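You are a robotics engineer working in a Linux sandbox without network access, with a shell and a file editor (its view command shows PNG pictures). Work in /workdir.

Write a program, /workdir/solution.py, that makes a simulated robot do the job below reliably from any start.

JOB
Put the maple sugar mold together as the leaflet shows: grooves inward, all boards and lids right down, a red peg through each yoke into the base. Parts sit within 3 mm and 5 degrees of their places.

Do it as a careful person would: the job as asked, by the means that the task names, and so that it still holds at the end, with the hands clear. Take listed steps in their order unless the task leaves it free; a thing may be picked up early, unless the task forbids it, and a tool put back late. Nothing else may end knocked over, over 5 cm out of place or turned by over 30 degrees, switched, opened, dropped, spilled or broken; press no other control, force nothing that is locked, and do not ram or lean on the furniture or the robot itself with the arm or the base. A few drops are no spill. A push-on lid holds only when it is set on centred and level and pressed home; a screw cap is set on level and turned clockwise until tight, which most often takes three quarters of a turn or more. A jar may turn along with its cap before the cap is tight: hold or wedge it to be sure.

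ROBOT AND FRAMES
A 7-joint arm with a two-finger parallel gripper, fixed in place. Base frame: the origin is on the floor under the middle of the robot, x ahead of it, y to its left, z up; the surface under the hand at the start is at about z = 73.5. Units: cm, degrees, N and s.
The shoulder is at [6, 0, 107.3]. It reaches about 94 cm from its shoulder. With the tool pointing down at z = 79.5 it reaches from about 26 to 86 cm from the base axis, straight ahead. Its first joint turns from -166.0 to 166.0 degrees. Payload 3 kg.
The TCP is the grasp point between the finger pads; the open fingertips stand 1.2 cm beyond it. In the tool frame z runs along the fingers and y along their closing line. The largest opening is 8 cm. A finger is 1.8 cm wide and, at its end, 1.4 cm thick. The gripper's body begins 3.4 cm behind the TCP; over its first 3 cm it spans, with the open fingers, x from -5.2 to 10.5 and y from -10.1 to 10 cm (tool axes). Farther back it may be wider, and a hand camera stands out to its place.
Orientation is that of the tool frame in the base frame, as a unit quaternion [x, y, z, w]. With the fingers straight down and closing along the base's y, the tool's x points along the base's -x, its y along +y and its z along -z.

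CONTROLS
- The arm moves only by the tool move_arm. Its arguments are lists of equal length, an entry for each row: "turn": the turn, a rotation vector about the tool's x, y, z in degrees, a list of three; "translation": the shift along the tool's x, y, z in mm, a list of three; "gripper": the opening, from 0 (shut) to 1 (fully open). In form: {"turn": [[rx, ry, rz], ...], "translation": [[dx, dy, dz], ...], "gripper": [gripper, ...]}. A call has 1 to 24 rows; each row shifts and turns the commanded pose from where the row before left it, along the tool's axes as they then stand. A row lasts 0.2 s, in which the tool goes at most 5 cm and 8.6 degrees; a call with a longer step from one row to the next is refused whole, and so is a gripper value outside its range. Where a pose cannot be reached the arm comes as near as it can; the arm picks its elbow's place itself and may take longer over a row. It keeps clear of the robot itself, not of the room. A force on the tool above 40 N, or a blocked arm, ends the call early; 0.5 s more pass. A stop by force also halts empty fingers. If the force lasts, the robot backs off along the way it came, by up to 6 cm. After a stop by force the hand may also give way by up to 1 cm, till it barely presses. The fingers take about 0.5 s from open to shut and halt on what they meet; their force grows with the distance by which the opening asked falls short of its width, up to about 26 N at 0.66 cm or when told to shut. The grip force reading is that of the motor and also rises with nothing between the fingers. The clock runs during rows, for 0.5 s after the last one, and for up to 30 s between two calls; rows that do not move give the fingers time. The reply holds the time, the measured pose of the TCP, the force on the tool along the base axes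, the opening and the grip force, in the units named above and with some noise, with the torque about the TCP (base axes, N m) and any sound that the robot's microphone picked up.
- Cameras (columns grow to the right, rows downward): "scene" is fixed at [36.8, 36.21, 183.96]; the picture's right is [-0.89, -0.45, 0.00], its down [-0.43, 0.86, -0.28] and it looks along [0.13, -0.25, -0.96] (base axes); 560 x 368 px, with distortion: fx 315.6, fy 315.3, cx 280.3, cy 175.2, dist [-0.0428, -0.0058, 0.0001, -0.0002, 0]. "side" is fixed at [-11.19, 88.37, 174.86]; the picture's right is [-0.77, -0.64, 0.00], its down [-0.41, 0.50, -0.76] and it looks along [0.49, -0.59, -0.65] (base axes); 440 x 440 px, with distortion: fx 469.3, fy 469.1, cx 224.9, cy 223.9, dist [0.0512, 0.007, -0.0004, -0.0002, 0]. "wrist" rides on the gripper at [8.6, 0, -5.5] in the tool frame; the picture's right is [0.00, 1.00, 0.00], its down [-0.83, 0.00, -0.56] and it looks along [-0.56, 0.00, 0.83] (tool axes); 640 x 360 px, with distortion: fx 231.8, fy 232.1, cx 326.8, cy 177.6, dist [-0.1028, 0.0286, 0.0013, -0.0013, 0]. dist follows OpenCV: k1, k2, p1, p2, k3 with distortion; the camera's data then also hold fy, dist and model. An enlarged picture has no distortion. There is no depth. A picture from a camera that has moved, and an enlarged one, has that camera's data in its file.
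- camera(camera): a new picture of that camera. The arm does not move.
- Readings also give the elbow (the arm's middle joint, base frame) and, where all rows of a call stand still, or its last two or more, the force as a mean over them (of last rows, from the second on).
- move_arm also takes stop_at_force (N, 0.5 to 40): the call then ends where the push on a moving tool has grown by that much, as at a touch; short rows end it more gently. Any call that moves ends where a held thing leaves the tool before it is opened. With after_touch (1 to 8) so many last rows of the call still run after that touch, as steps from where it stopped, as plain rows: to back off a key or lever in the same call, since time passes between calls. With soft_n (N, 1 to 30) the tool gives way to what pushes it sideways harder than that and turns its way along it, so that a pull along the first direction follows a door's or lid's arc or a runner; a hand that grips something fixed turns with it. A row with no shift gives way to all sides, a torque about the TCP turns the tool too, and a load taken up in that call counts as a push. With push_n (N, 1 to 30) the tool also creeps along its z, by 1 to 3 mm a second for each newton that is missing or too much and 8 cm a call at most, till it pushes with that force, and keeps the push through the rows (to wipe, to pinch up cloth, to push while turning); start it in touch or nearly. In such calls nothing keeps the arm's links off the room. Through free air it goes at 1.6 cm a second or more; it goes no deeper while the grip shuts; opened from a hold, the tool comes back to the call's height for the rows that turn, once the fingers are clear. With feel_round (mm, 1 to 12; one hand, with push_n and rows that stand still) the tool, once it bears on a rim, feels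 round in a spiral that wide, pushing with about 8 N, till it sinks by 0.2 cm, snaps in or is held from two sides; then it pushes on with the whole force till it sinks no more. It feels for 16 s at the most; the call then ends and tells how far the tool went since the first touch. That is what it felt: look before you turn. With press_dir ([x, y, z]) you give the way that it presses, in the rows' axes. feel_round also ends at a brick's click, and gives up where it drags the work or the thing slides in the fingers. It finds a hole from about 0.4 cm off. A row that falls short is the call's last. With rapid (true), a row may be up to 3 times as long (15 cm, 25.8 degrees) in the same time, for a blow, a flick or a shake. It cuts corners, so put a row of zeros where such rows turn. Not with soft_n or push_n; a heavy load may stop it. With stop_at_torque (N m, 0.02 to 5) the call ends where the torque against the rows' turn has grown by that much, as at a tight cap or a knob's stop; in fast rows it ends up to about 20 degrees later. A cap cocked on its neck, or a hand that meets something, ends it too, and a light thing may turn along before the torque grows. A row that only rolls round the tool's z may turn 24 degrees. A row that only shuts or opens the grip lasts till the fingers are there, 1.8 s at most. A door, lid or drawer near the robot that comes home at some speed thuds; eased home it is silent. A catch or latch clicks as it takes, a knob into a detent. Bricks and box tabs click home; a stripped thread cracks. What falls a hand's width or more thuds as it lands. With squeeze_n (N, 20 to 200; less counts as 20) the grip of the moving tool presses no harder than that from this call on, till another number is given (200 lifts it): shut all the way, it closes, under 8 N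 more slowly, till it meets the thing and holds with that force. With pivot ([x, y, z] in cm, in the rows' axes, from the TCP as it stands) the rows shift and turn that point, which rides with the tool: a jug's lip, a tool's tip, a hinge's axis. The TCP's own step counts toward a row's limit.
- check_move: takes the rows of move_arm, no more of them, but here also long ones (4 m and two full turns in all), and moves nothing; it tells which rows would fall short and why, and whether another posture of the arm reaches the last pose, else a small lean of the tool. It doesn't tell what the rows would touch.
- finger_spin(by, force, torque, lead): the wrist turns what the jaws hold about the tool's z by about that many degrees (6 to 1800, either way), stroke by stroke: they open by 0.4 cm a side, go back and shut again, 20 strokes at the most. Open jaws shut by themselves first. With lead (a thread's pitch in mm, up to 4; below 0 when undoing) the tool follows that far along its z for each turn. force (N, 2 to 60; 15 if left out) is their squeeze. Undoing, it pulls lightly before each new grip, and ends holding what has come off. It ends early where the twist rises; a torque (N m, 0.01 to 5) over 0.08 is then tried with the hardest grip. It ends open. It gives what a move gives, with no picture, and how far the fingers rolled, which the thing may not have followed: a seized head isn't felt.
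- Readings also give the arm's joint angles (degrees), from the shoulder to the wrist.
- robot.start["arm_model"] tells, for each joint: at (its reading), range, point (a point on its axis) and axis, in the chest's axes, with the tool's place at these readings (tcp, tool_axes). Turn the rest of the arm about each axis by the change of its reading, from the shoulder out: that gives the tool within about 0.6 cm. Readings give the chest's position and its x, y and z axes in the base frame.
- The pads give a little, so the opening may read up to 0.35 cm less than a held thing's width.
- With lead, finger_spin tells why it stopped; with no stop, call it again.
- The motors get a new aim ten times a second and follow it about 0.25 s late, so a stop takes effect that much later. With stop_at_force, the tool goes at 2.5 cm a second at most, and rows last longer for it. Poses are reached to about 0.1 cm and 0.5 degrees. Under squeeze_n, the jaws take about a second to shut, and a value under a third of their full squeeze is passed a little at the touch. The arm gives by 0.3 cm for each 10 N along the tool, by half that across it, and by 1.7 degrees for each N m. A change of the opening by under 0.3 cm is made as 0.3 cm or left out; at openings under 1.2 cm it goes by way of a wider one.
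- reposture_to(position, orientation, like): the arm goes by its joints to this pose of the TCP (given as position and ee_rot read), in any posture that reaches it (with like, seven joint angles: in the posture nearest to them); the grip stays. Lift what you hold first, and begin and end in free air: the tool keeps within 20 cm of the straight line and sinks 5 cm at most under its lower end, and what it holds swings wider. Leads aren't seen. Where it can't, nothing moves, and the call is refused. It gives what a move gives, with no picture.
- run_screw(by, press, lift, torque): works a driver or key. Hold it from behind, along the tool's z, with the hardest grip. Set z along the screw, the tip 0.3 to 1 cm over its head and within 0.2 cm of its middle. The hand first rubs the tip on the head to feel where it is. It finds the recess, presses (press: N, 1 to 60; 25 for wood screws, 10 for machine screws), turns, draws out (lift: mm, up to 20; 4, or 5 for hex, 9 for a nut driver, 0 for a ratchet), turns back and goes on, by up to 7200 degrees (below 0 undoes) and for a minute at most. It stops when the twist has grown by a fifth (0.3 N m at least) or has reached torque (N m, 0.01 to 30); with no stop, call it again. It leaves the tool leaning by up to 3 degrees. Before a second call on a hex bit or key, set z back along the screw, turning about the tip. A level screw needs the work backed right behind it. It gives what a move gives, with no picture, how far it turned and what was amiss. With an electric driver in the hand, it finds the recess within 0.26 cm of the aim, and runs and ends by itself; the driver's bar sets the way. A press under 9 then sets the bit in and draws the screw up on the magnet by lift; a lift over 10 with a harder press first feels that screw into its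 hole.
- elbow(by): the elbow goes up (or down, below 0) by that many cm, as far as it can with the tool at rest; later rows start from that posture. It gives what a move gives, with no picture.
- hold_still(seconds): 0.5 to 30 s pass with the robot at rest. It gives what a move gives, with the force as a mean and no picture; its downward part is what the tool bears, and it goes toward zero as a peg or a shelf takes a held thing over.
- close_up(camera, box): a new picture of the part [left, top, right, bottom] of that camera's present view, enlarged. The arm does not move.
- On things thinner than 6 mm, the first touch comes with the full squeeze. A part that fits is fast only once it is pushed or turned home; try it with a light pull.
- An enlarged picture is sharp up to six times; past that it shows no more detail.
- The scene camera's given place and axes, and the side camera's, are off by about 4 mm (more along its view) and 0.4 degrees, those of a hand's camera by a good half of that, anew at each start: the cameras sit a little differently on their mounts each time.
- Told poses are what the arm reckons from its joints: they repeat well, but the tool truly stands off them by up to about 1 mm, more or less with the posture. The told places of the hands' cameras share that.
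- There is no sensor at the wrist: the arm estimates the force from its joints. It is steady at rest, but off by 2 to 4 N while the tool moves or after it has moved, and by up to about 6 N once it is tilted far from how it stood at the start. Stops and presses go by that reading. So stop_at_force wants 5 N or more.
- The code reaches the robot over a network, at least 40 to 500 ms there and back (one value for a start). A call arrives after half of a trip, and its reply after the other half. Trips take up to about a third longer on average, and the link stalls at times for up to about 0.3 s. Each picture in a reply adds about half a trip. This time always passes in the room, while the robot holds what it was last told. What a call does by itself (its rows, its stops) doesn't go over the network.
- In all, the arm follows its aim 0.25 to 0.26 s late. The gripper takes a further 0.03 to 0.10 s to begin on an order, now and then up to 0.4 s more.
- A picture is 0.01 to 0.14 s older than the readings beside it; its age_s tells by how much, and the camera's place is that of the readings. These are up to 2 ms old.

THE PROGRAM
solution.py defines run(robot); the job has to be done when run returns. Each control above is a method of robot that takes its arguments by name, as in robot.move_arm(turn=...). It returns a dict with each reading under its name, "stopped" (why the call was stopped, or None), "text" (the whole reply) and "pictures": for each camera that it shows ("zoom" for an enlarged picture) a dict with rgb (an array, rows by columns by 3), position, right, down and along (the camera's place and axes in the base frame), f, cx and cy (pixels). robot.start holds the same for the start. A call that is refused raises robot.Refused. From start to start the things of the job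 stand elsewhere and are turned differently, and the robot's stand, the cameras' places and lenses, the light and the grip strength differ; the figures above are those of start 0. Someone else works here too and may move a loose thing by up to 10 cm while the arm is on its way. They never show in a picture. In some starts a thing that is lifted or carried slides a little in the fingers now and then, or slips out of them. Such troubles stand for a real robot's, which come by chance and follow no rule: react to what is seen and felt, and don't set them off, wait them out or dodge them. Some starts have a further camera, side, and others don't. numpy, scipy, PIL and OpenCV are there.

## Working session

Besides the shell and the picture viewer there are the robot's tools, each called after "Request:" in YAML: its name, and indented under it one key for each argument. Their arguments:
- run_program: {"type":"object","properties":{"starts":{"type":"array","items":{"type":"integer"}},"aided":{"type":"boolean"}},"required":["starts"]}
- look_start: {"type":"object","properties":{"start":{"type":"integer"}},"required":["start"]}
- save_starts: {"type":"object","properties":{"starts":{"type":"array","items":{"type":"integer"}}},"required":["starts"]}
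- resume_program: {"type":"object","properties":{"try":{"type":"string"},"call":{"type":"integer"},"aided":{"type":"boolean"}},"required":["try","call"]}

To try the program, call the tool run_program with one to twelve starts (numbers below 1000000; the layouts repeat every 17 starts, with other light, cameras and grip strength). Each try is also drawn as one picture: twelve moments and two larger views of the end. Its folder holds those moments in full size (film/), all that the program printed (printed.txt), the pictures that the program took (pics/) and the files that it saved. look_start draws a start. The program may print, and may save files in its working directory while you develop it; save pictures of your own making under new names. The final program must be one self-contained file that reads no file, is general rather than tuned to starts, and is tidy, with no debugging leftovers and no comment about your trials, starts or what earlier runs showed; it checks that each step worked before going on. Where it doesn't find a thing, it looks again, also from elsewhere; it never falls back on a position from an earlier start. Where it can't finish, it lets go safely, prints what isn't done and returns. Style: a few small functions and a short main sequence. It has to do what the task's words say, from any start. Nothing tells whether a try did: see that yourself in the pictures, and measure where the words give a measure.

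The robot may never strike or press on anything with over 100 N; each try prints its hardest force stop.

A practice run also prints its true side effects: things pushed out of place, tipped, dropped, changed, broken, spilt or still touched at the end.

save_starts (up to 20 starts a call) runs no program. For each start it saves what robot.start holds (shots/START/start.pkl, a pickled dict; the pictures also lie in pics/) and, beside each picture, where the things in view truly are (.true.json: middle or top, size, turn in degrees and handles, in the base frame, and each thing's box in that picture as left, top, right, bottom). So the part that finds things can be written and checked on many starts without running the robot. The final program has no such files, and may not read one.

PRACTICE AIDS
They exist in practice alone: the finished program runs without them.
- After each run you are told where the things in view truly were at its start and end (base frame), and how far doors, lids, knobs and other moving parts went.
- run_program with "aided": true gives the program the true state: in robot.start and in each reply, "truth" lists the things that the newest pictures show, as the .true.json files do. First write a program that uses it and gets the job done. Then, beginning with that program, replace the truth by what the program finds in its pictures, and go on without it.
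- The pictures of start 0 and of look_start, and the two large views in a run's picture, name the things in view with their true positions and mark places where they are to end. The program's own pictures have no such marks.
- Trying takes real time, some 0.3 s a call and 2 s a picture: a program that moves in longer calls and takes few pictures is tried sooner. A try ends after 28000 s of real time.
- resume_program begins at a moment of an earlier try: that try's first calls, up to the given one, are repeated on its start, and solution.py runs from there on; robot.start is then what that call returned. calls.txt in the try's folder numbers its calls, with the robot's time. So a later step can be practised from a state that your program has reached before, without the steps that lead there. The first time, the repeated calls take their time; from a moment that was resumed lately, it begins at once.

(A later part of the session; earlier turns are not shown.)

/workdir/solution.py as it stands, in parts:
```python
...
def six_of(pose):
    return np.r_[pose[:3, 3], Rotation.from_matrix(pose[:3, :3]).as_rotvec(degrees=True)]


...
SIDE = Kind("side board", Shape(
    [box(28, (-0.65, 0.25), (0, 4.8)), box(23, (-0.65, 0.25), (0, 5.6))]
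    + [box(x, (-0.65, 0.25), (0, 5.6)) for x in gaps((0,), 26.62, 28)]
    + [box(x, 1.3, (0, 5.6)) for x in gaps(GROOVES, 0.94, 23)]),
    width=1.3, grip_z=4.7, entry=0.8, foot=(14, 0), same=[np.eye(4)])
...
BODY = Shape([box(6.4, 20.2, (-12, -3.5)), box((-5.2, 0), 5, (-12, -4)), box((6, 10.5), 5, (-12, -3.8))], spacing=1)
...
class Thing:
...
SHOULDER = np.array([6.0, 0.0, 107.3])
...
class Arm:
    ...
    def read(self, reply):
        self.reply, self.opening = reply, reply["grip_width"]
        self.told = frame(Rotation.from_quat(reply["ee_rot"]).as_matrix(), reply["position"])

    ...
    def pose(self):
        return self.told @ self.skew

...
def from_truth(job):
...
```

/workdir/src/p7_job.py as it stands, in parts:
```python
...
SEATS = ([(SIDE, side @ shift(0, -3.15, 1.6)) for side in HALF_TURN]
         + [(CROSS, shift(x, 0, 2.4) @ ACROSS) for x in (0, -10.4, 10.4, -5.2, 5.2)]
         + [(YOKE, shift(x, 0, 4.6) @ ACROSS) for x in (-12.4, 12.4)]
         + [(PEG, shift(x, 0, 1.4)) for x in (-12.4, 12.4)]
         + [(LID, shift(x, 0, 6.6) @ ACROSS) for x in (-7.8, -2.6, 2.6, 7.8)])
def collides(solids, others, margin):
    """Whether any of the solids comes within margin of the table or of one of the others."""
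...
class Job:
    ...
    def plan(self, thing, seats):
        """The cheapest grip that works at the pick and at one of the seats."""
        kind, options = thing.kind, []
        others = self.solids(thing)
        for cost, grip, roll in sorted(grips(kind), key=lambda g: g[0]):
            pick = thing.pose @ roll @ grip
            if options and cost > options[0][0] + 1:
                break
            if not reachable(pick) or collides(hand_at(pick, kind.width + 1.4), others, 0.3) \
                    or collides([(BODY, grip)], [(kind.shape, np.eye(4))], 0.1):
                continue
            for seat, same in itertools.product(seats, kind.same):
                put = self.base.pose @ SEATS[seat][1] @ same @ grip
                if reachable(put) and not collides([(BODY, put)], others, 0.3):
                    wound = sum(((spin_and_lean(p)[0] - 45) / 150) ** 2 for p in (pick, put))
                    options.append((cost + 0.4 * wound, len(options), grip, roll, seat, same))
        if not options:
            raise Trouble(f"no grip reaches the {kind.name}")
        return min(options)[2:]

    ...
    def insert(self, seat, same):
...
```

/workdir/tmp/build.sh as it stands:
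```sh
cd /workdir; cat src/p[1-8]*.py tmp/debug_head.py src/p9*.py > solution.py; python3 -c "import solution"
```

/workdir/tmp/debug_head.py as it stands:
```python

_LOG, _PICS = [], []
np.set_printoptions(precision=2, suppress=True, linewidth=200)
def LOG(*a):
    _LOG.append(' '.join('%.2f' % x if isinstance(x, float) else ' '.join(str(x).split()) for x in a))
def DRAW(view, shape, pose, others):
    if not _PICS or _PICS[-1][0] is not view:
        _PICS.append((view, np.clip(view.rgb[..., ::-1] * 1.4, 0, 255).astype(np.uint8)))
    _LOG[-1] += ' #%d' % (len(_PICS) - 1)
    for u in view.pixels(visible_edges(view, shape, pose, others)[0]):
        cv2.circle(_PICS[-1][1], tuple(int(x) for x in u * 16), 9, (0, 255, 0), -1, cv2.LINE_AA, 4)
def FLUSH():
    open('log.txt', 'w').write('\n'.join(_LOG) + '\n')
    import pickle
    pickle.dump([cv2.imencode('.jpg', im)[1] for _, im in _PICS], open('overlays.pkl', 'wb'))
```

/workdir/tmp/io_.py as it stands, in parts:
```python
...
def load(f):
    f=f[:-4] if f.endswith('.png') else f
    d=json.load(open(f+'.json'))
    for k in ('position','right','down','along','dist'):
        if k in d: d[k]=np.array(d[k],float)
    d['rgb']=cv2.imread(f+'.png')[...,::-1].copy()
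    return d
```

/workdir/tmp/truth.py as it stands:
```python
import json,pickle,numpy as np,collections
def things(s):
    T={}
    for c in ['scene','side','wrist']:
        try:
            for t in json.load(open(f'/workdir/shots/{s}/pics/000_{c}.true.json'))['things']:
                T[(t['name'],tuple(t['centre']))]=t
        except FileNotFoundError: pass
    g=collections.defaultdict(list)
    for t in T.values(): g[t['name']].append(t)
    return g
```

Request:
run_program:
  starts: [0]
  aided: true

```text
start 0: the program ran to its end; ended at 38 s after 27 calls; force stops 0; side effects: none; picture: runs/008_start0/film.png
truly, at the start (base frame, cm): sugar mold base middle [63.4, 6.3, 74.7], turned 119.0 degrees; grooved side board middle [73.2, 41.0, 76.9], turned -97.0 degrees; grooved side board middle [67.9, 41.7, 76.9], turned 83.0 degrees; cross board middle [54.4, 46.2, 76.5], turned -101.0 degrees; cross board middle [53.5, 42.1, 76.5], turned -101.0 degrees; cross board middle [52.7, 38.0, 76.5], turned -101.0 degrees; cross board middle [51.9, 33.9, 76.5], turned -101.0 degrees; cross board middle [51.1, 29.7, 76.5], turned -101.0 degrees; dark yoke middle [48.7, -14.7, 75.1], turned -63.0 degrees; red peg middle [50.5, -33.3, 78.4], turned -119.0 degrees; dark yoke middle [56.1, -24.2, 75.1], turned -49.0 degrees; red peg middle [54.9, -35.7, 78.4], turned -119.0 degrees; press lid middle [67.5, -16.7, 75.3], turned -88.0 degrees; press lid middle [67.4, -28.1, 75.3], turned -91.0 degrees; press lid middle [81.8, -16.8, 75.3], turned -75.0 degrees; press lid middle [79.4, -28.9, 75.3], turned -57.0 degrees
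truly, at the end (base frame, cm): sugar mold base middle [63.4, 6.3, 74.7], turned 119.0 degrees; grooved side board middle [73.2, 41.0, 76.9], turned -97.0 degrees; grooved side board middle [67.9, 41.7, 76.9], turned 83.0 degrees; cross board middle [54.4, 46.2, 76.5], turned -101.0 degrees; cross board middle [53.5, 42.1, 76.5], turned -101.0 degrees; cross board middle [52.7, 38.0, 76.5], turned -101.0 degrees; cross board middle [51.9, 33.9, 76.5], turned -101.0 degrees; cross board middle [51.1, 29.7, 76.5], turned -101.0 degrees; dark yoke middle [48.7, -14.7, 75.1], turned -63.0 degrees; red peg middle [50.5, -33.3, 78.4], turned -119.0 degrees; dark yoke middle [56.1, -24.2, 75.1], turned -49.0 degrees; red peg middle [54.9, -35.7, 78.4], turned -119.0 degrees; press lid middle [67.5, -16.7, 75.3], turned -88.0 degrees; press lid middle [67.4, -28.1, 75.3], turned -91.0 degrees; press lid middle [81.8, -16.8, 75.3], turned -75.0 degrees; press lid middle [79.4, -28.9, 75.3], turned -57.0 degrees
TROUBLE no grip reaches the side board
```

```bash
cd /workdir; d=$(ls -d runs/* | tail -1); echo $d; cut -c1-130 $d/log.txt | head -70
```

```text
runs/008_start0
flipped
flipped
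calib 0.87 [ 0.3 0.1 -0.06 0.01 -0.12 0.61]
calib 0.98 [ 0.33 0.06 -0.14 0.13 0. 0.6 ]
calib 0.96 [-0.22 0.18 -0.02 0.23 0.08 0.65]
calib 0.98 [-0.21 -0.22 -0.03 0.3 0.16 0.61]
calib 0.99 [-0.19 -0.22 0.04 0.06 0.19 0.57]
mount [-0.16 0.19 0.08 -0.01 -0.15 -0.01] base [ 63.41 6.38 73.52 -0.01 0.09 119.53]
TROUBLE no grip reaches the side board
```

```bash
cd /workdir/src; python3 - <<'EOF'
s=open('p7_job.py').read()
s=s.replace('collides([(BODY, grip)], [(kind.shape, np.eye(4))], 0.1)','collides([(BODY, thing.pose @ grip)], [(kind.shape, thing.pose)], 0.1)')
open('p7_job.py','w').write(s)
EOF
bash ../tmp/build.sh; cd /workdir; cat > tmp/planall.py <<'EOF'
import sys,time,pickle; sys.path.insert(0,'/workdir')
from solution import *
from truth import things
class R: pass
for s in range(17):
    r=R(); r.start=pickle.load(open(f'/workdir/shots/{s}/start.pkl','rb')); r.start['truth']=sum(things(s).values(),[])
    job=Job(r); from_truth(job); o=[]; t0=time.time()
    for seat in range(len(SEATS)):
        kind=SEATS[seat][0]
        thing=min((t for t in job.loose if t.kind is kind), key=lambda t: norm(t.pose[:3, 3] - SHOULDER))
        seats=[s for s in (0, 1) if s not in job.seated] if kind is SIDE else [seat]
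        try:
            grip,roll,seat,same=job.plan(thing,seats)
            lean=np.degrees(np.arccos(-grip[2,2]))
            if lean>1 or abs(grip[0,3])>.1 or abs(six_of(roll)[3])>1: o.append((kind.name[:4],float(grip[0,3]),round(lean),round(six_of(roll)[3])))
        except Trouble as e: o.append(str(e)); seat=seats[0]
        job.loose.remove(thing); job.seated[seat]=Thing(kind,SEATS[seat][1])
    print(s,o,round(time.time()-t0,1))
EOF
cd tmp; python3 planall.py
```

```text
0 [('yoke', 0.0, 20, 0)] 4.4
1 [('side', -2.6, 0, 0), ('yoke', 0.0, 10, 0), ('yoke', 0.0, 10, 0)] 4.2
2 [('side', 5.2, 0, 5), ('side', -7.8, 20, -15)] 4.6
3 [('side', -2.6, 0, 0), ('yoke', 0.0, 10, 0)] 4.5
4 [('side', 0.0, 0, 5), ('side', -7.8, 10, -5), 'no grip reaches the yoke'] 4.5
5 [('side', -2.6, 10, 0), ('lid', 0.0, 20, 0)] 4.0
6 [('side', -5.2, 0, 0)] 4.2
7 [('side', 7.8, 0, 5), ('side', -7.8, 10, -15), ('lid', 0.0, 28, 0)] 3.6
8 [('side', -5.2, 0, -5), 'no grip reaches the yoke'] 4.3
9 [('side', 0.0, 10, 0)] 4.1
10 [('yoke', 0.0, 28, 0)] 4.4
11 [('lid', 0.0, 10, 0)] 4.5
12 ['no grip reaches the yoke', ('yoke', 0.0, 20, 0)] 3.9
13 ['no grip reaches the yoke'] 4.2
14 [('side', 0.0, 10, 0)] 4.0
15 [('side', -2.6, 0, 0)] 4.4
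16 [('yoke', 0.0, 20, 0)] 4.6
```

```bash
cd /workdir; ls; ls src tmp runs; wc -l src/*; cat src/p1_geometry.py src/p2_shapes.py src/p3_parts.py
```

```text
pics
runs
shots
solution.py
src
start0
tmp
runs:
002_start0
003_start0
005_start0
006_start1
006_start10
006_start5
007_start0
008_start0

src:
p1_geometry.py
p2_shapes.py
p3_parts.py
p4_vision.py
p5_arm.py
p7_job.py
p9_main.py

tmp:
a.png
all.txt
b.png
build.sh
c.png
common.py
d.png
debug_head.py
dev.py
f1.png
f10.png
f5.png
io_.py
mont.py
ov.py
parts_param.py
planall.py
rect.py
sc0.png
sc1.png
sc2.png
t1.py
t2.py
t3.py
t4.py
t5.py
truth.py
   62 src/p1_geometry.py
   79 src/p2_shapes.py
   61 src/p3_parts.py
  142 src/p4_vision.py
  116 src/p5_arm.py
  233 src/p7_job.py
   31 src/p9_main.py
  724 total
"""Assemble the maple sugar mold: side boards, cross boards, yokes, pegs, lids.

Parts are located by fitting edge models of them to pictures of the wrist camera.
Lengths are in cm, angles in degrees, and a pose is a 4 x 4 matrix.
"""
import itertools

import cv2
import numpy as np
from numpy.linalg import inv, norm
from scipy import ndimage
from scipy.optimize import least_squares
from scipy.spatial.transform import Rotation

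UP = np.array([0.0, 0.0, 1.0])


# ---------------------------------------------------------------- poses

def frame(rotation, place):
    pose = np.eye(4)
    pose[:3, :3], pose[:3, 3] = rotation, place
    return pose


def shift(x=0.0, y=0.0, z=0.0):
    return frame(np.eye(3), (x, y, z))


def turn(x=0.0, y=0.0, z=0.0):
    return frame(Rotation.from_rotvec((x, y, z), degrees=True).as_matrix(), 0)


def step(six):
    """The pose that shifts by six[:3] and turns by the rotation vector six[3:]."""
    return shift(*six[:3]) @ turn(*six[3:])


def six_of(pose):
    return np.r_[pose[:3, 3], Rotation.from_matrix(pose[:3, :3]).as_rotvec(degrees=True)]


def apply(pose, points):
    return np.asarray(points) @ pose[:3, :3].T + pose[:3, 3]


def unit(vectors):
    return vectors / (norm(vectors, axis=-1, keepdims=True) + 1e-12)


def dot(a, b):
    return np.sum(a * b, axis=-1)


def heading(vector):
    return np.degrees(np.arctan2(vector[1], vector[0]))


def wrap(angle, period=360):
    return (angle + period / 2) % period - period / 2


# ---------------------------------------------------------------- shapes

def box(x, y, z):
    """A box from three ranges; a single number stands for a centred width."""
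    return np.array([(-r / 2, r / 2) if np.isscalar(r) else sorted(r) for r in (x, y, z)], float).T


def around(middle, width):
    return middle - width / 2, middle + width / 2


def box_edges(boxes, bevel, spacing):
    """Samples on the edges of a union of boxes: point, tangent, two face normals, radius."""
    cuts = [np.unique(boxes[:, :, axis].round(4)) for axis in range(3)]
    cells = np.stack(np.meshgrid(*[(c[1:] + c[:-1]) / 2 for c in cuts], indexing="ij"), -1)[..., None, :]
    solid = np.pad(((cells > boxes[:, 0]) & (cells < boxes[:, 1])).all(-1).any(-1), 1)
    for a, b, c in ((0, 1, 2), (1, 2, 0), (2, 0, 1)):
        grid, (tangent, u, v) = solid.transpose(a, b, c), np.eye(3)[[a, b, c]]
        for i, j, k in np.ndindex(len(cuts[a]) - 1, len(cuts[b]), len(cuts[c])):
            four = grid[i + 1, j:j + 2, k:k + 2]
            if four.sum() % 2:
                convex = four.sum() == 1
                su, sv = (1 - 2 * np.argwhere(four == convex)[0]) * (1 if convex else -1)
                low, high = cuts[a][i:i + 2]
                count = int((high - low) / spacing + 0.6)
                for t in low + (high - low) * (np.arange(count) + 0.5) / max(count, 1):
                    yield t * tangent + cuts[b][j] * u + cuts[c][k] * v, tangent, su * u, sv * v, bevel * convex


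def ring_edges(x, y, z, radius, facing):
    for angle in np.linspace(0, 2 * np.pi, 20, endpoint=False):
        out = np.array([np.cos(angle), np.sin(angle), 0])
        yield (x, y, z) + radius * out, np.cross(UP, out), facing * UP, out, 0


class Shape:
    """A solid of boxes and upright rods (x, y, z0, z1, radius), with round holes (x, y, z, radius)."""

    def __init__(self, boxes=(), rods=(), holes=(), bevel=0.0, spacing=0.35):
        self.rods, self.holes = rods, holes
        edges = list(box_edges(np.array(boxes), bevel, spacing)) if boxes else []
        for hole in holes:
            edges += ring_edges(*hole, 1)
        for x, y, z0, z1, radius in rods:
            for z in np.arange(z0 + 0.1, z1, 0.2):
                edges += [((x, y, z), side * UP, 0 * UP, 0 * UP, radius) for side in (1, -1)]
        self.points, self.tangents, self.face_a, self.face_b, self.radii = map(np.array, zip(*edges))
        self.boxes = np.array(list(boxes)).reshape(-1, 2, 3)

    def outline(self, eye):
        """The edge samples as they show from eye, and beside each a point just outside the solid."""
        sight = unit(eye - self.points)
        graze, middle = unit(np.cross(self.tangents, sight)), self.face_a + self.face_b
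        graze *= np.where(dot(graze, middle) < 0, -1, 1)[:, None]
        crease = dot(sight, self.face_a) * dot(sight, self.face_b) > 0
        outward = np.where(crease[:, None], unit(middle), graze)
        points = self.points + self.radii[:, None] * (outward - middle)
        return points, points + (0.05 + 0.3 * self.radii * norm(middle, axis=1))[:, None] * outward

    def holds(self, points, margin):
        """Which points lie in one of the boxes or within margin of it."""
        points = points[:, None]
        return ((points > self.boxes[:, 0] - margin) & (points < self.boxes[:, 1] + margin)).all(2).any(1)

    def hides(self, points, eye):
        """Which points cannot be seen from eye through this solid."""
        ray, hidden = eye - points + 1e-9, np.zeros(len(points), bool)
        if len(self.boxes):
            ends = (self.boxes[None] - points[:, None, None]) / ray[:, None, None]
            enter, leave = ends.min(2).max(2), ends.max(2).min(2)
            hidden |= ((np.maximum(enter, 0) < leave) & (leave < 1)).any(1)
        for x, y, z0, z1, radius in self.rods:
            span = np.clip(np.sort(((z0, z1) - points[:, 2:]) / ray[:, 2:]), 0, 1)
            offset = points[:, :2] - (x, y)
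            nearest = np.clip(-dot(offset, ray[:, :2]) / dot(ray[:, :2], ray[:, :2]), *span.T)
            hidden |= (span[:, 0] < span[:, 1]) & (norm(offset + nearest[:, None] * ray[:, :2], axis=1) < radius)
        return hidden


# ---------------------------------------------------------------- the parts

TABLE = 73.5
GROOVES = (-10.4, -5.2, 0.0, 5.2, 10.4)
HALF_TURN = [np.eye(4), turn(z=180)]
DOWN = turn(y=180)


def gaps(middles, width, length):
    """The ranges that are left of a centred length when slots of this width are cut at the middles."""
    ends = [-length / 2, *[e for m in middles for e in around(m, width)], length / 2]
    return list(zip(ends[::2], ends[1::2]))


class Kind:
    """A sort of thing: its shape, where it is gripped and how it goes into its seat."""

    def __init__(self, name, shape, width=0.0, grip_z=0.0, entry=0.0, foot=(0, 0), same=HALF_TURN):
        self.name, self.shape, self.same = name, shape, same
        self.width, self.grip_z, self.entry, self.foot = width, grip_z, entry, foot


BASE = Kind("base", Shape(
    [box(31.2, 11.6, (0, 1.6))] + [box(31.2, y, (0, 2.4)) for y in gaps((-3.15, 3.15), 1.45, 11.6)]
    + [box(x, 11.6, (0, 2.4)) for x in gaps((0,), 28.17, 31.2)],
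    holes=[(x, 0, 2.4, 0.46) for x in (-12.4, 12.4)], spacing=0.5))
SIDE = Kind("side board", Shape(
    [box(28, (-0.65, 0.25), (0, 4.8)), box(23, (-0.65, 0.25), (0, 5.6))]
    + [box(x, (-0.65, 0.25), (0, 5.6)) for x in gaps((0,), 26.62, 28)]
    + [box(x, 1.3, (0, 5.6)) for x in gaps(GROOVES, 0.94, 23)]),
    width=1.3, grip_z=4.7, entry=0.8, foot=(14, 0), same=[np.eye(4)])
CROSS = Kind("cross board", Shape([box(5.6, 0.8, (0, 4.8))], bevel=0.14, spacing=0.15),
             width=0.8, grip_z=5.0 - 0.7, entry=4.8, foot=(2.8, 0))
YOKE = Kind("yoke", Shape(
    [box(10, 1.6, (1.8, 3.2))] + [box(x, 1.6, (0, 3.2)) for x in gaps((0,), 7.9, 10)],
    holes=[(0, 0, 3.2, 0.47)], spacing=0.2), width=1.6, grip_z=3.4, entry=2.6, foot=(3.9, 0))
PEG = Kind("peg", Shape(rods=[(0, 0, 0.5, 6.4, 0.4), (0, 0, 6.4, 8.3, 0.9)], holes=[(0, 0, 8.6, 0.7)]),
           width=1.8, grip_z=7.9, entry=6.4, same=[turn(z=a) for a in range(0, 360, 30)])
LID = Kind("lid", Shape([box(6.2, 5, (0.6, 1.4)), box(4.8, 4.2, (0, 0.6))], rods=[(0, 0, 1.4, 3.3, 0.9)],
                        holes=[(0, 0, 3.6, 0.7)], bevel=0.14, spacing=0.2),
           width=1.8, grip_z=3.0, entry=0.6, foot=(2.4, 2.1))
SIDE_RACK = Kind("side board rack", Shape(
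    [box(13, 9.6, (0, 0.6))] + [box(13, y, (0, 1.95)) for y in gaps((-2.7, 2.7), 1.45, 9.6)]))
CROSS_RACK = Kind("cross board rack", Shape(
    [box(7.4, 21, (0, 0.6))] + [box(7.4, y, (0, 1.8)) for y in gaps((-8.4, -4.2, 0, 4.2, 8.4), 0.96, 21)]
    + [box(x, 21, (0, 1.8)) for x in gaps((0,), 5.8, 7.4)]))
PEG_BLOCK = Kind("peg block", Shape([box(9.4, 4.3, (0, 4.7))], spacing=0.25))

BODY = Shape([box(6.4, 20.2, (-12, -3.5)), box((-5.2, 0), 5, (-12, -4)), box((6, 10.5), 5, (-12, -3.8))], spacing=1)
FINGER = Shape([box(1.9, (0.06, 1.5), (-1.0, 1.1)), box(2.2, (0.6, 2.2), (-2.2, -0.7)), box(2.4, (1, 2.9), (-3.6, -2))])


def hand_at(tool, opening):
    return [(BODY, tool)] + [(FINGER, tool @ side @ shift(y=opening / 2)) for side in HALF_TURN]


class Thing:
    def __init__(self, kind, pose):
        self.kind, self.pose = kind, pose
```

```bash
cd /workdir; cat src/p4_vision.py src/p5_arm.py
```

```text
# ---------------------------------------------------------------- fitting shapes to pictures

MOUNT = shift(8.565, 0, -5.513) @ turn(y=-34.24) @ turn(z=90)
LIGHT_AND_HUES = np.array([[1, 1, 1], [6, -6, 0], [0, 5, -5]], np.float32) / 3
RANDOM = np.random.default_rng(0)


class View:
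    """An enlarged, undistorted picture with the poses of its camera and of the tool."""

    def __init__(self, picture, mount=MOUNT):
        told = frame(np.c_[picture["right"], picture["down"], picture["along"]], picture["position"])
        self.tool = step(six_of(told)) @ inv(MOUNT)
        self.camera = self.tool @ mount
        self.f, self.centre = picture["f"], np.array([picture["cx"], picture["cy"]])
        self.rgb = picture["rgb"]
        smooth = cv2.GaussianBlur(self.rgb.astype(np.float32), (0, 0), 0.7)
        self.tones = np.log(smooth + 14) @ LIGHT_AND_HUES.T

    def pixels(self, points):
        seen = apply(inv(self.camera), points)
        return self.centre + self.f * seen[..., :2] / np.maximum(seen[..., 2:], 0.1)

    def covers(self, pixels, margin=3):
        return ((pixels > margin) & (pixels < np.array(self.rgb.shape[1::-1]) - 1 - margin)).all(-1)

    def sample(self, pixels):
        return cv2.remap(self.tones, pixels.astype(np.float32), None, cv2.INTER_LINEAR,
                         borderMode=cv2.BORDER_REPLICATE)


def visible_edges(view, shape, pose, others):
    """The points and tangents, in the base frame, of those edge samples that the view can show."""
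    eye = view.camera[:3, 3]
    points, probes = (apply(pose, p) for p in shape.outline(apply(inv(pose), eye)))
    keep = np.flatnonzero(view.covers(view.pixels(points)))
    for other, place in [(shape, pose), *others]:
        local = inv(place)
        keep = keep[~other.hides(apply(local, probes[keep]), apply(local, eye))]
    return points[keep], shape.tangents[keep] @ pose[:3, :3].T


def edge_profiles(view, points, tangents, pivot, reach):
    """Edge strength across each sample, and how a small step of the pivot frame moves the sample."""
    pixels = view.pixels(points)
    along = unit(view.pixels(points + 0.01 * tangents) - pixels)
    across = along[:, ::-1] * (1, -1)
    moves = [(view.pixels(apply(pivot @ step(d) @ inv(pivot), points)) - pixels) / 1e-3 for d in 1e-3 * np.eye(6)]
    line = pixels[:, None] + np.arange(-reach - 1, reach + 2)[:, None] * across[:, None]
    tones = np.mean([view.sample(line + k * along[:, None]) for k in (-3, -1.5, 0, 1.5, 3)], 0)
    return norm(tones[:, 2:] - tones[:, :-2], axis=2), dot(np.array(moves), across).T


def best_step(strength, motion, sigma):
    """Annealed random search for the step that lays the most samples on edges."""
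    reach = strength.shape[1] // 2
    merit = strength ** 2 / (strength ** 2 + 0.15 ** 2)
    best, spread = np.zeros((1, 6)), 1.0
    blur = max(1.0, np.median(norm(motion * sigma, axis=1)) / 4)
    for _ in range(5):
        wide = ndimage.gaussian_filter1d(ndimage.maximum_filter1d(merit, int(blur) | 1), max(blur / 2, 0.6))
        tries = np.r_[best, best[RANDOM.integers(len(best), size=900)] + RANDOM.normal(size=(900, 6)) * sigma * spread]
        column = np.clip(np.rint(tries @ motion.T).astype(int) + reach, 0, 2 * reach)
        score = wide[np.arange(len(wide)), column].mean(1) - 0.004 * ((tries / sigma) ** 2).sum(1)
        best, spread, blur = tries[np.argsort(-score)[:12]], spread * 0.5, max(1.0, blur * 0.55)
    return best[0]


def edge_peaks(strength):
    """For each column of the profiles: the place of its peak, if it is one, and the peak's merit."""
    left, mid, right = strength[:, :-2], strength[:, 1:-1], strength[:, 2:]
    peak = (mid > left) & (mid >= right)
    places = np.arange(mid.shape[1]) - mid.shape[1] // 2 + (right - left) / (2 * np.maximum(2 * mid - left - right, 1e-6))
    return np.where(peak, places, 99), peak * mid ** 2 / (mid ** 2 + 0.12 ** 2)


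class Fit:
    """The pose of a shape in a view, sought within about sigma (a step of the pivot frame) of a guess."""

    def __init__(self, view, shape, guess, sigma, others=(), pivot=None):
        pivot = guess if pivot is None else pivot
        self.view, self.pose, self.support, self.count = view, guess, 0.0, 0
        self.guess, self.pivot, self.moved, self.information = guess, pivot, np.zeros(6), np.zeros((6, 6))
        sigma, total = np.array(sigma, float), np.zeros(6)
        for stage in range(4):
            points, tangents = visible_edges(view, shape, self.pose, others)
            self.count = len(points)
            if self.count < 12:
                return
            here = pivot @ step(total)
            strength, motion = edge_profiles(view, points, tangents, here, 6)
            if stage == 0:
                reach = int(np.clip(3 * np.percentile(norm(motion * sigma, axis=1), 90), 6, 90))
                thin = slice(None, None, 1 + self.count // 400)
                change = best_step(*edge_profiles(view, points[thin], tangents[thin], here, reach), sigma)
            else:
                change = self.polish(strength, motion, sigma, total, (2.5, 1.5, 1.0)[stage - 1])
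            total = six_of(step(total) @ step(change))
            self.pose = pivot @ step(total) @ inv(pivot) @ guess
        self.moved = total

    def polish(self, strength, motion, sigma, total, window):
        """Robust least squares on the nearest edge peaks."""
        places, merit = edge_peaks(strength)
        change, rows = np.zeros(6), np.arange(len(places))
        for _ in range(6):
            miss = places - (motion @ change)[:, None]
            weights = merit * np.exp(-0.5 * (miss / window) ** 2)
            pick = weights.argmax(1)
            weighted = motion.T * weights[rows, pick] / 1.5 ** 2
            self.information = weighted @ motion
            change = change + np.linalg.solve(self.information + np.diag(sigma ** -2.0),
                                              weighted @ miss[rows, pick] - (total + change) / sigma ** 2)
        self.support = np.mean((merit * (abs(miss) < 1.5)).max(1) > 0.4)
        self.miss, self.weights = miss[rows, pick], weights[rows, pick]
        return change

    def steadied(self, sigma):
        """The pose blended with a guess that is good to sigma, unless the picture contradicts it."""
        noise = inv(self.information + 1e-3 * np.eye(6)) + np.diag([0.01, 0.01, 0.01, 0.04, 0.04, 0.04]) ** 2
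        prior = np.diag(np.square(sigma))
        weighted = np.linalg.solve(noise + prior, self.moved)
        if self.moved @ weighted > 20:
            return self.pose
        return self.pivot @ step(prior @ weighted) @ inv(self.pivot) @ self.guess


def calibrated_mount(fits):
    """The camera's seat on the hand that makes all these fits of one flat-lying thing agree."""
    arm_noise = 0.03 ** 2 * np.eye(6)
    weights = [np.linalg.cholesky(inv(inv(f.information) / 4 + arm_noise)).T for f in fits]
    seen = [inv(f.view.camera) @ f.pose for f in fits]
    lying = shift(*fits[0].pose[:2, 3], TABLE) @ turn(z=heading(fits[0].pose[:, 0]))

    def misfit(x):
        errors = [w @ six_of(inv(lying @ step(x[6:])) @ f.view.tool @ MOUNT @ step(x[:6]) @ s)
                  for w, f, s in zip(weights, fits, seen)]
        return np.concatenate([*errors, x / ([0.25] * 6 + [5, 5, 0.07, 0.06, 0.06, 5])])

    return MOUNT @ step(least_squares(misfit, np.zeros(12)).x[:6])


# ---------------------------------------------------------------- the arm

SHOULDER = np.array([6.0, 0.0, 107.3])


class Trouble(Exception):
    """A step did not work; what follows has to look afresh."""


def azimuth(place):
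    return heading(place[:3] - SHOULDER)


def spin_and_lean(tool):
    """The hand's turn about the vertical, counted from the arm's direction, and its lean as a rotation vector."""
    lean = Rotation.align_vectors(tool[None, :3, 2], -UP[None])[0].as_rotvec(degrees=True)
    spin = heading(-(turn(*-lean) @ tool)[:, 0]) - azimuth(tool[:, 3])
    return wrap(spin - 45) + 45, lean


def spare_reach(tool):
    """How much farther the wrist could go from the shoulder."""
    wrist = apply(tool, (0, 0, -20.7)) - SHOULDER
    return 71.9 - np.hypot(wrist @ tool[:3, 2], norm(np.cross(wrist, tool[:3, 2])) - 8.8)


def reachable(tool):
    return spare_reach(tool) > 0.8 and abs(spin_and_lean(tool)[0] - 45) < 147


def raised(pose, height):
    return shift(z=height) @ pose


class Arm:
    def __init__(self, robot):
        self.robot, self.mount, self.skew, self.gripper = robot, MOUNT, np.eye(4), 1.0
        self.read(robot.start)

    def read(self, reply):
        self.reply, self.opening = reply, reply["grip_width"]
        self.told = frame(Rotation.from_quat(reply["ee_rot"]).as_matrix(), reply["position"])

    @property
    def pose(self):
        return self.told @ self.skew

    def follow(self, poses, rest=0, **options):
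        """Go through these poses, a row each. True if nothing stopped the arm."""
        rows = [six_of(inv(a) @ b) for a, b in zip([self.pose, *poses], poses)] + [np.zeros(6)] * rest
        for first in range(0, len(rows), 24):
            part = np.array(rows[first:first + 24])
            self.read(self.robot.move_arm(turn=part[:, 3:].tolist(), translation=(10 * part[:, :3]).tolist(),
                                          gripper=[self.gripper] * len(part), **options))
            if self.reply["stopped"]:
                LOG('STOP', self.reply["stopped"][:90], self.reply["wrist_force"])
                return False
        return True

    def move(self, goal, stride=2.0, rest=0, **options):
        """A straight move with rows of at most stride."""
        way = six_of(inv(self.pose) @ goal)
        count = int(max(norm(way[:3]) / stride, norm(way[3:]) / min(7, 4 * stride))) + 1
        return self.follow([self.pose @ step(way * (i + 1) / count) for i in range(count)], rest, **options)

    def route(self, goal, level):
        """Poses that rise to level, cross over without winding the wrist past its stop, and sink to goal."""
        ends = [np.r_[p[:3, 3], spin_and_lean(p)[0], spin_and_lean(p)[1]] for p in (self.pose, goal)]
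        corners = [ends[0], *[np.r_[e[:2], max(e[2], level), e[3:]] for e in ends], ends[1]]
        poses = []
        for a, b in zip(corners, corners[1:]):
            swing = abs(b[3] - a[3] + azimuth(b) - azimuth(a)) + norm(b[4:] - a[4:])
            for share in np.linspace(0, 1, int(np.ceil(max(norm(b[:3] - a[:3]) / 3, swing / 6.5) * 1.2)) + 1)[1:]:
                at = a + (b - a) * (share + np.sin(np.pi * share / 2) ** 2) / 2
                poses.append(shift(*at[:3]) @ turn(*at[4:]) @ turn(z=at[3] + azimuth(at)) @ DOWN)
        return poses

    def travel(self, poses):
        if not self.follow(poses, rest=1):
            raise Trouble("the arm was stopped on its way")
        if poses and norm(self.pose[:3, 3] - poses[-1][:3, 3]) > 1:
            raise Trouble("the arm fell short")

    def settle(self, goal, marks, tolerance):
        """Nudge the sticking joints until the marks (points in the tool frame) lie under or over their goals."""
        for _ in range(9):
            errors = apply(goal, marks) - apply(self.pose, marks)
            if norm(errors[:, :2], axis=1).max() < tolerance and abs(errors[:, 2].mean()) < 0.1:
                break
            twist = six_of(goal @ inv(self.pose))[3:]
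            twist = np.where(abs(twist) > 0.17, twist, 0)
            middle = apply(self.pose, marks.mean(0))
            gain = 1.0 if norm(errors.mean(0)) > 0.15 else 0.6
            self.move(shift(*middle + gain * errors.mean(0)) @ turn(*gain * twist) @ shift(*-middle) @ self.pose)
        LOG('settle', _, (errors[:, :2] * 10).round(1).tolist())

    def set_opening(self, opening):
        self.gripper = float(np.clip(opening / 8, 0, 1))
        self.follow([], rest=3)

    def look(self, points=None):
        """A picture from the wrist, enlarged around these points."""
        self.read(self.robot.hold_still(seconds=0.5))
        low, high = np.array([0, 0]), np.array([640, 360])
        if points is not None:
            seen = apply(inv(self.pose @ self.mount), points)
            pixels = np.clip((327, 178) + 232 * seen[:, :2] / np.maximum(seen[:, 2:], 0.1), low, high)
            half = np.array([16, 9]) * np.clip(max((np.ptp(pixels, axis=0) / 2 + 10) / (16, 9)), 5, 20)
            middle = np.clip((pixels.min(0) + pixels.max(0)) / 2, low + half, high - half)
            low, high = middle - half, middle + half
        reply = self.robot.close_up(camera="wrist", box=[int(v) for v in (*low, *high)])
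        view = View(reply["pictures"]["zoom"], self.mount)
        self.skew = frame((inv(self.told) @ view.tool)[:3, :3], 0)
        return view
```

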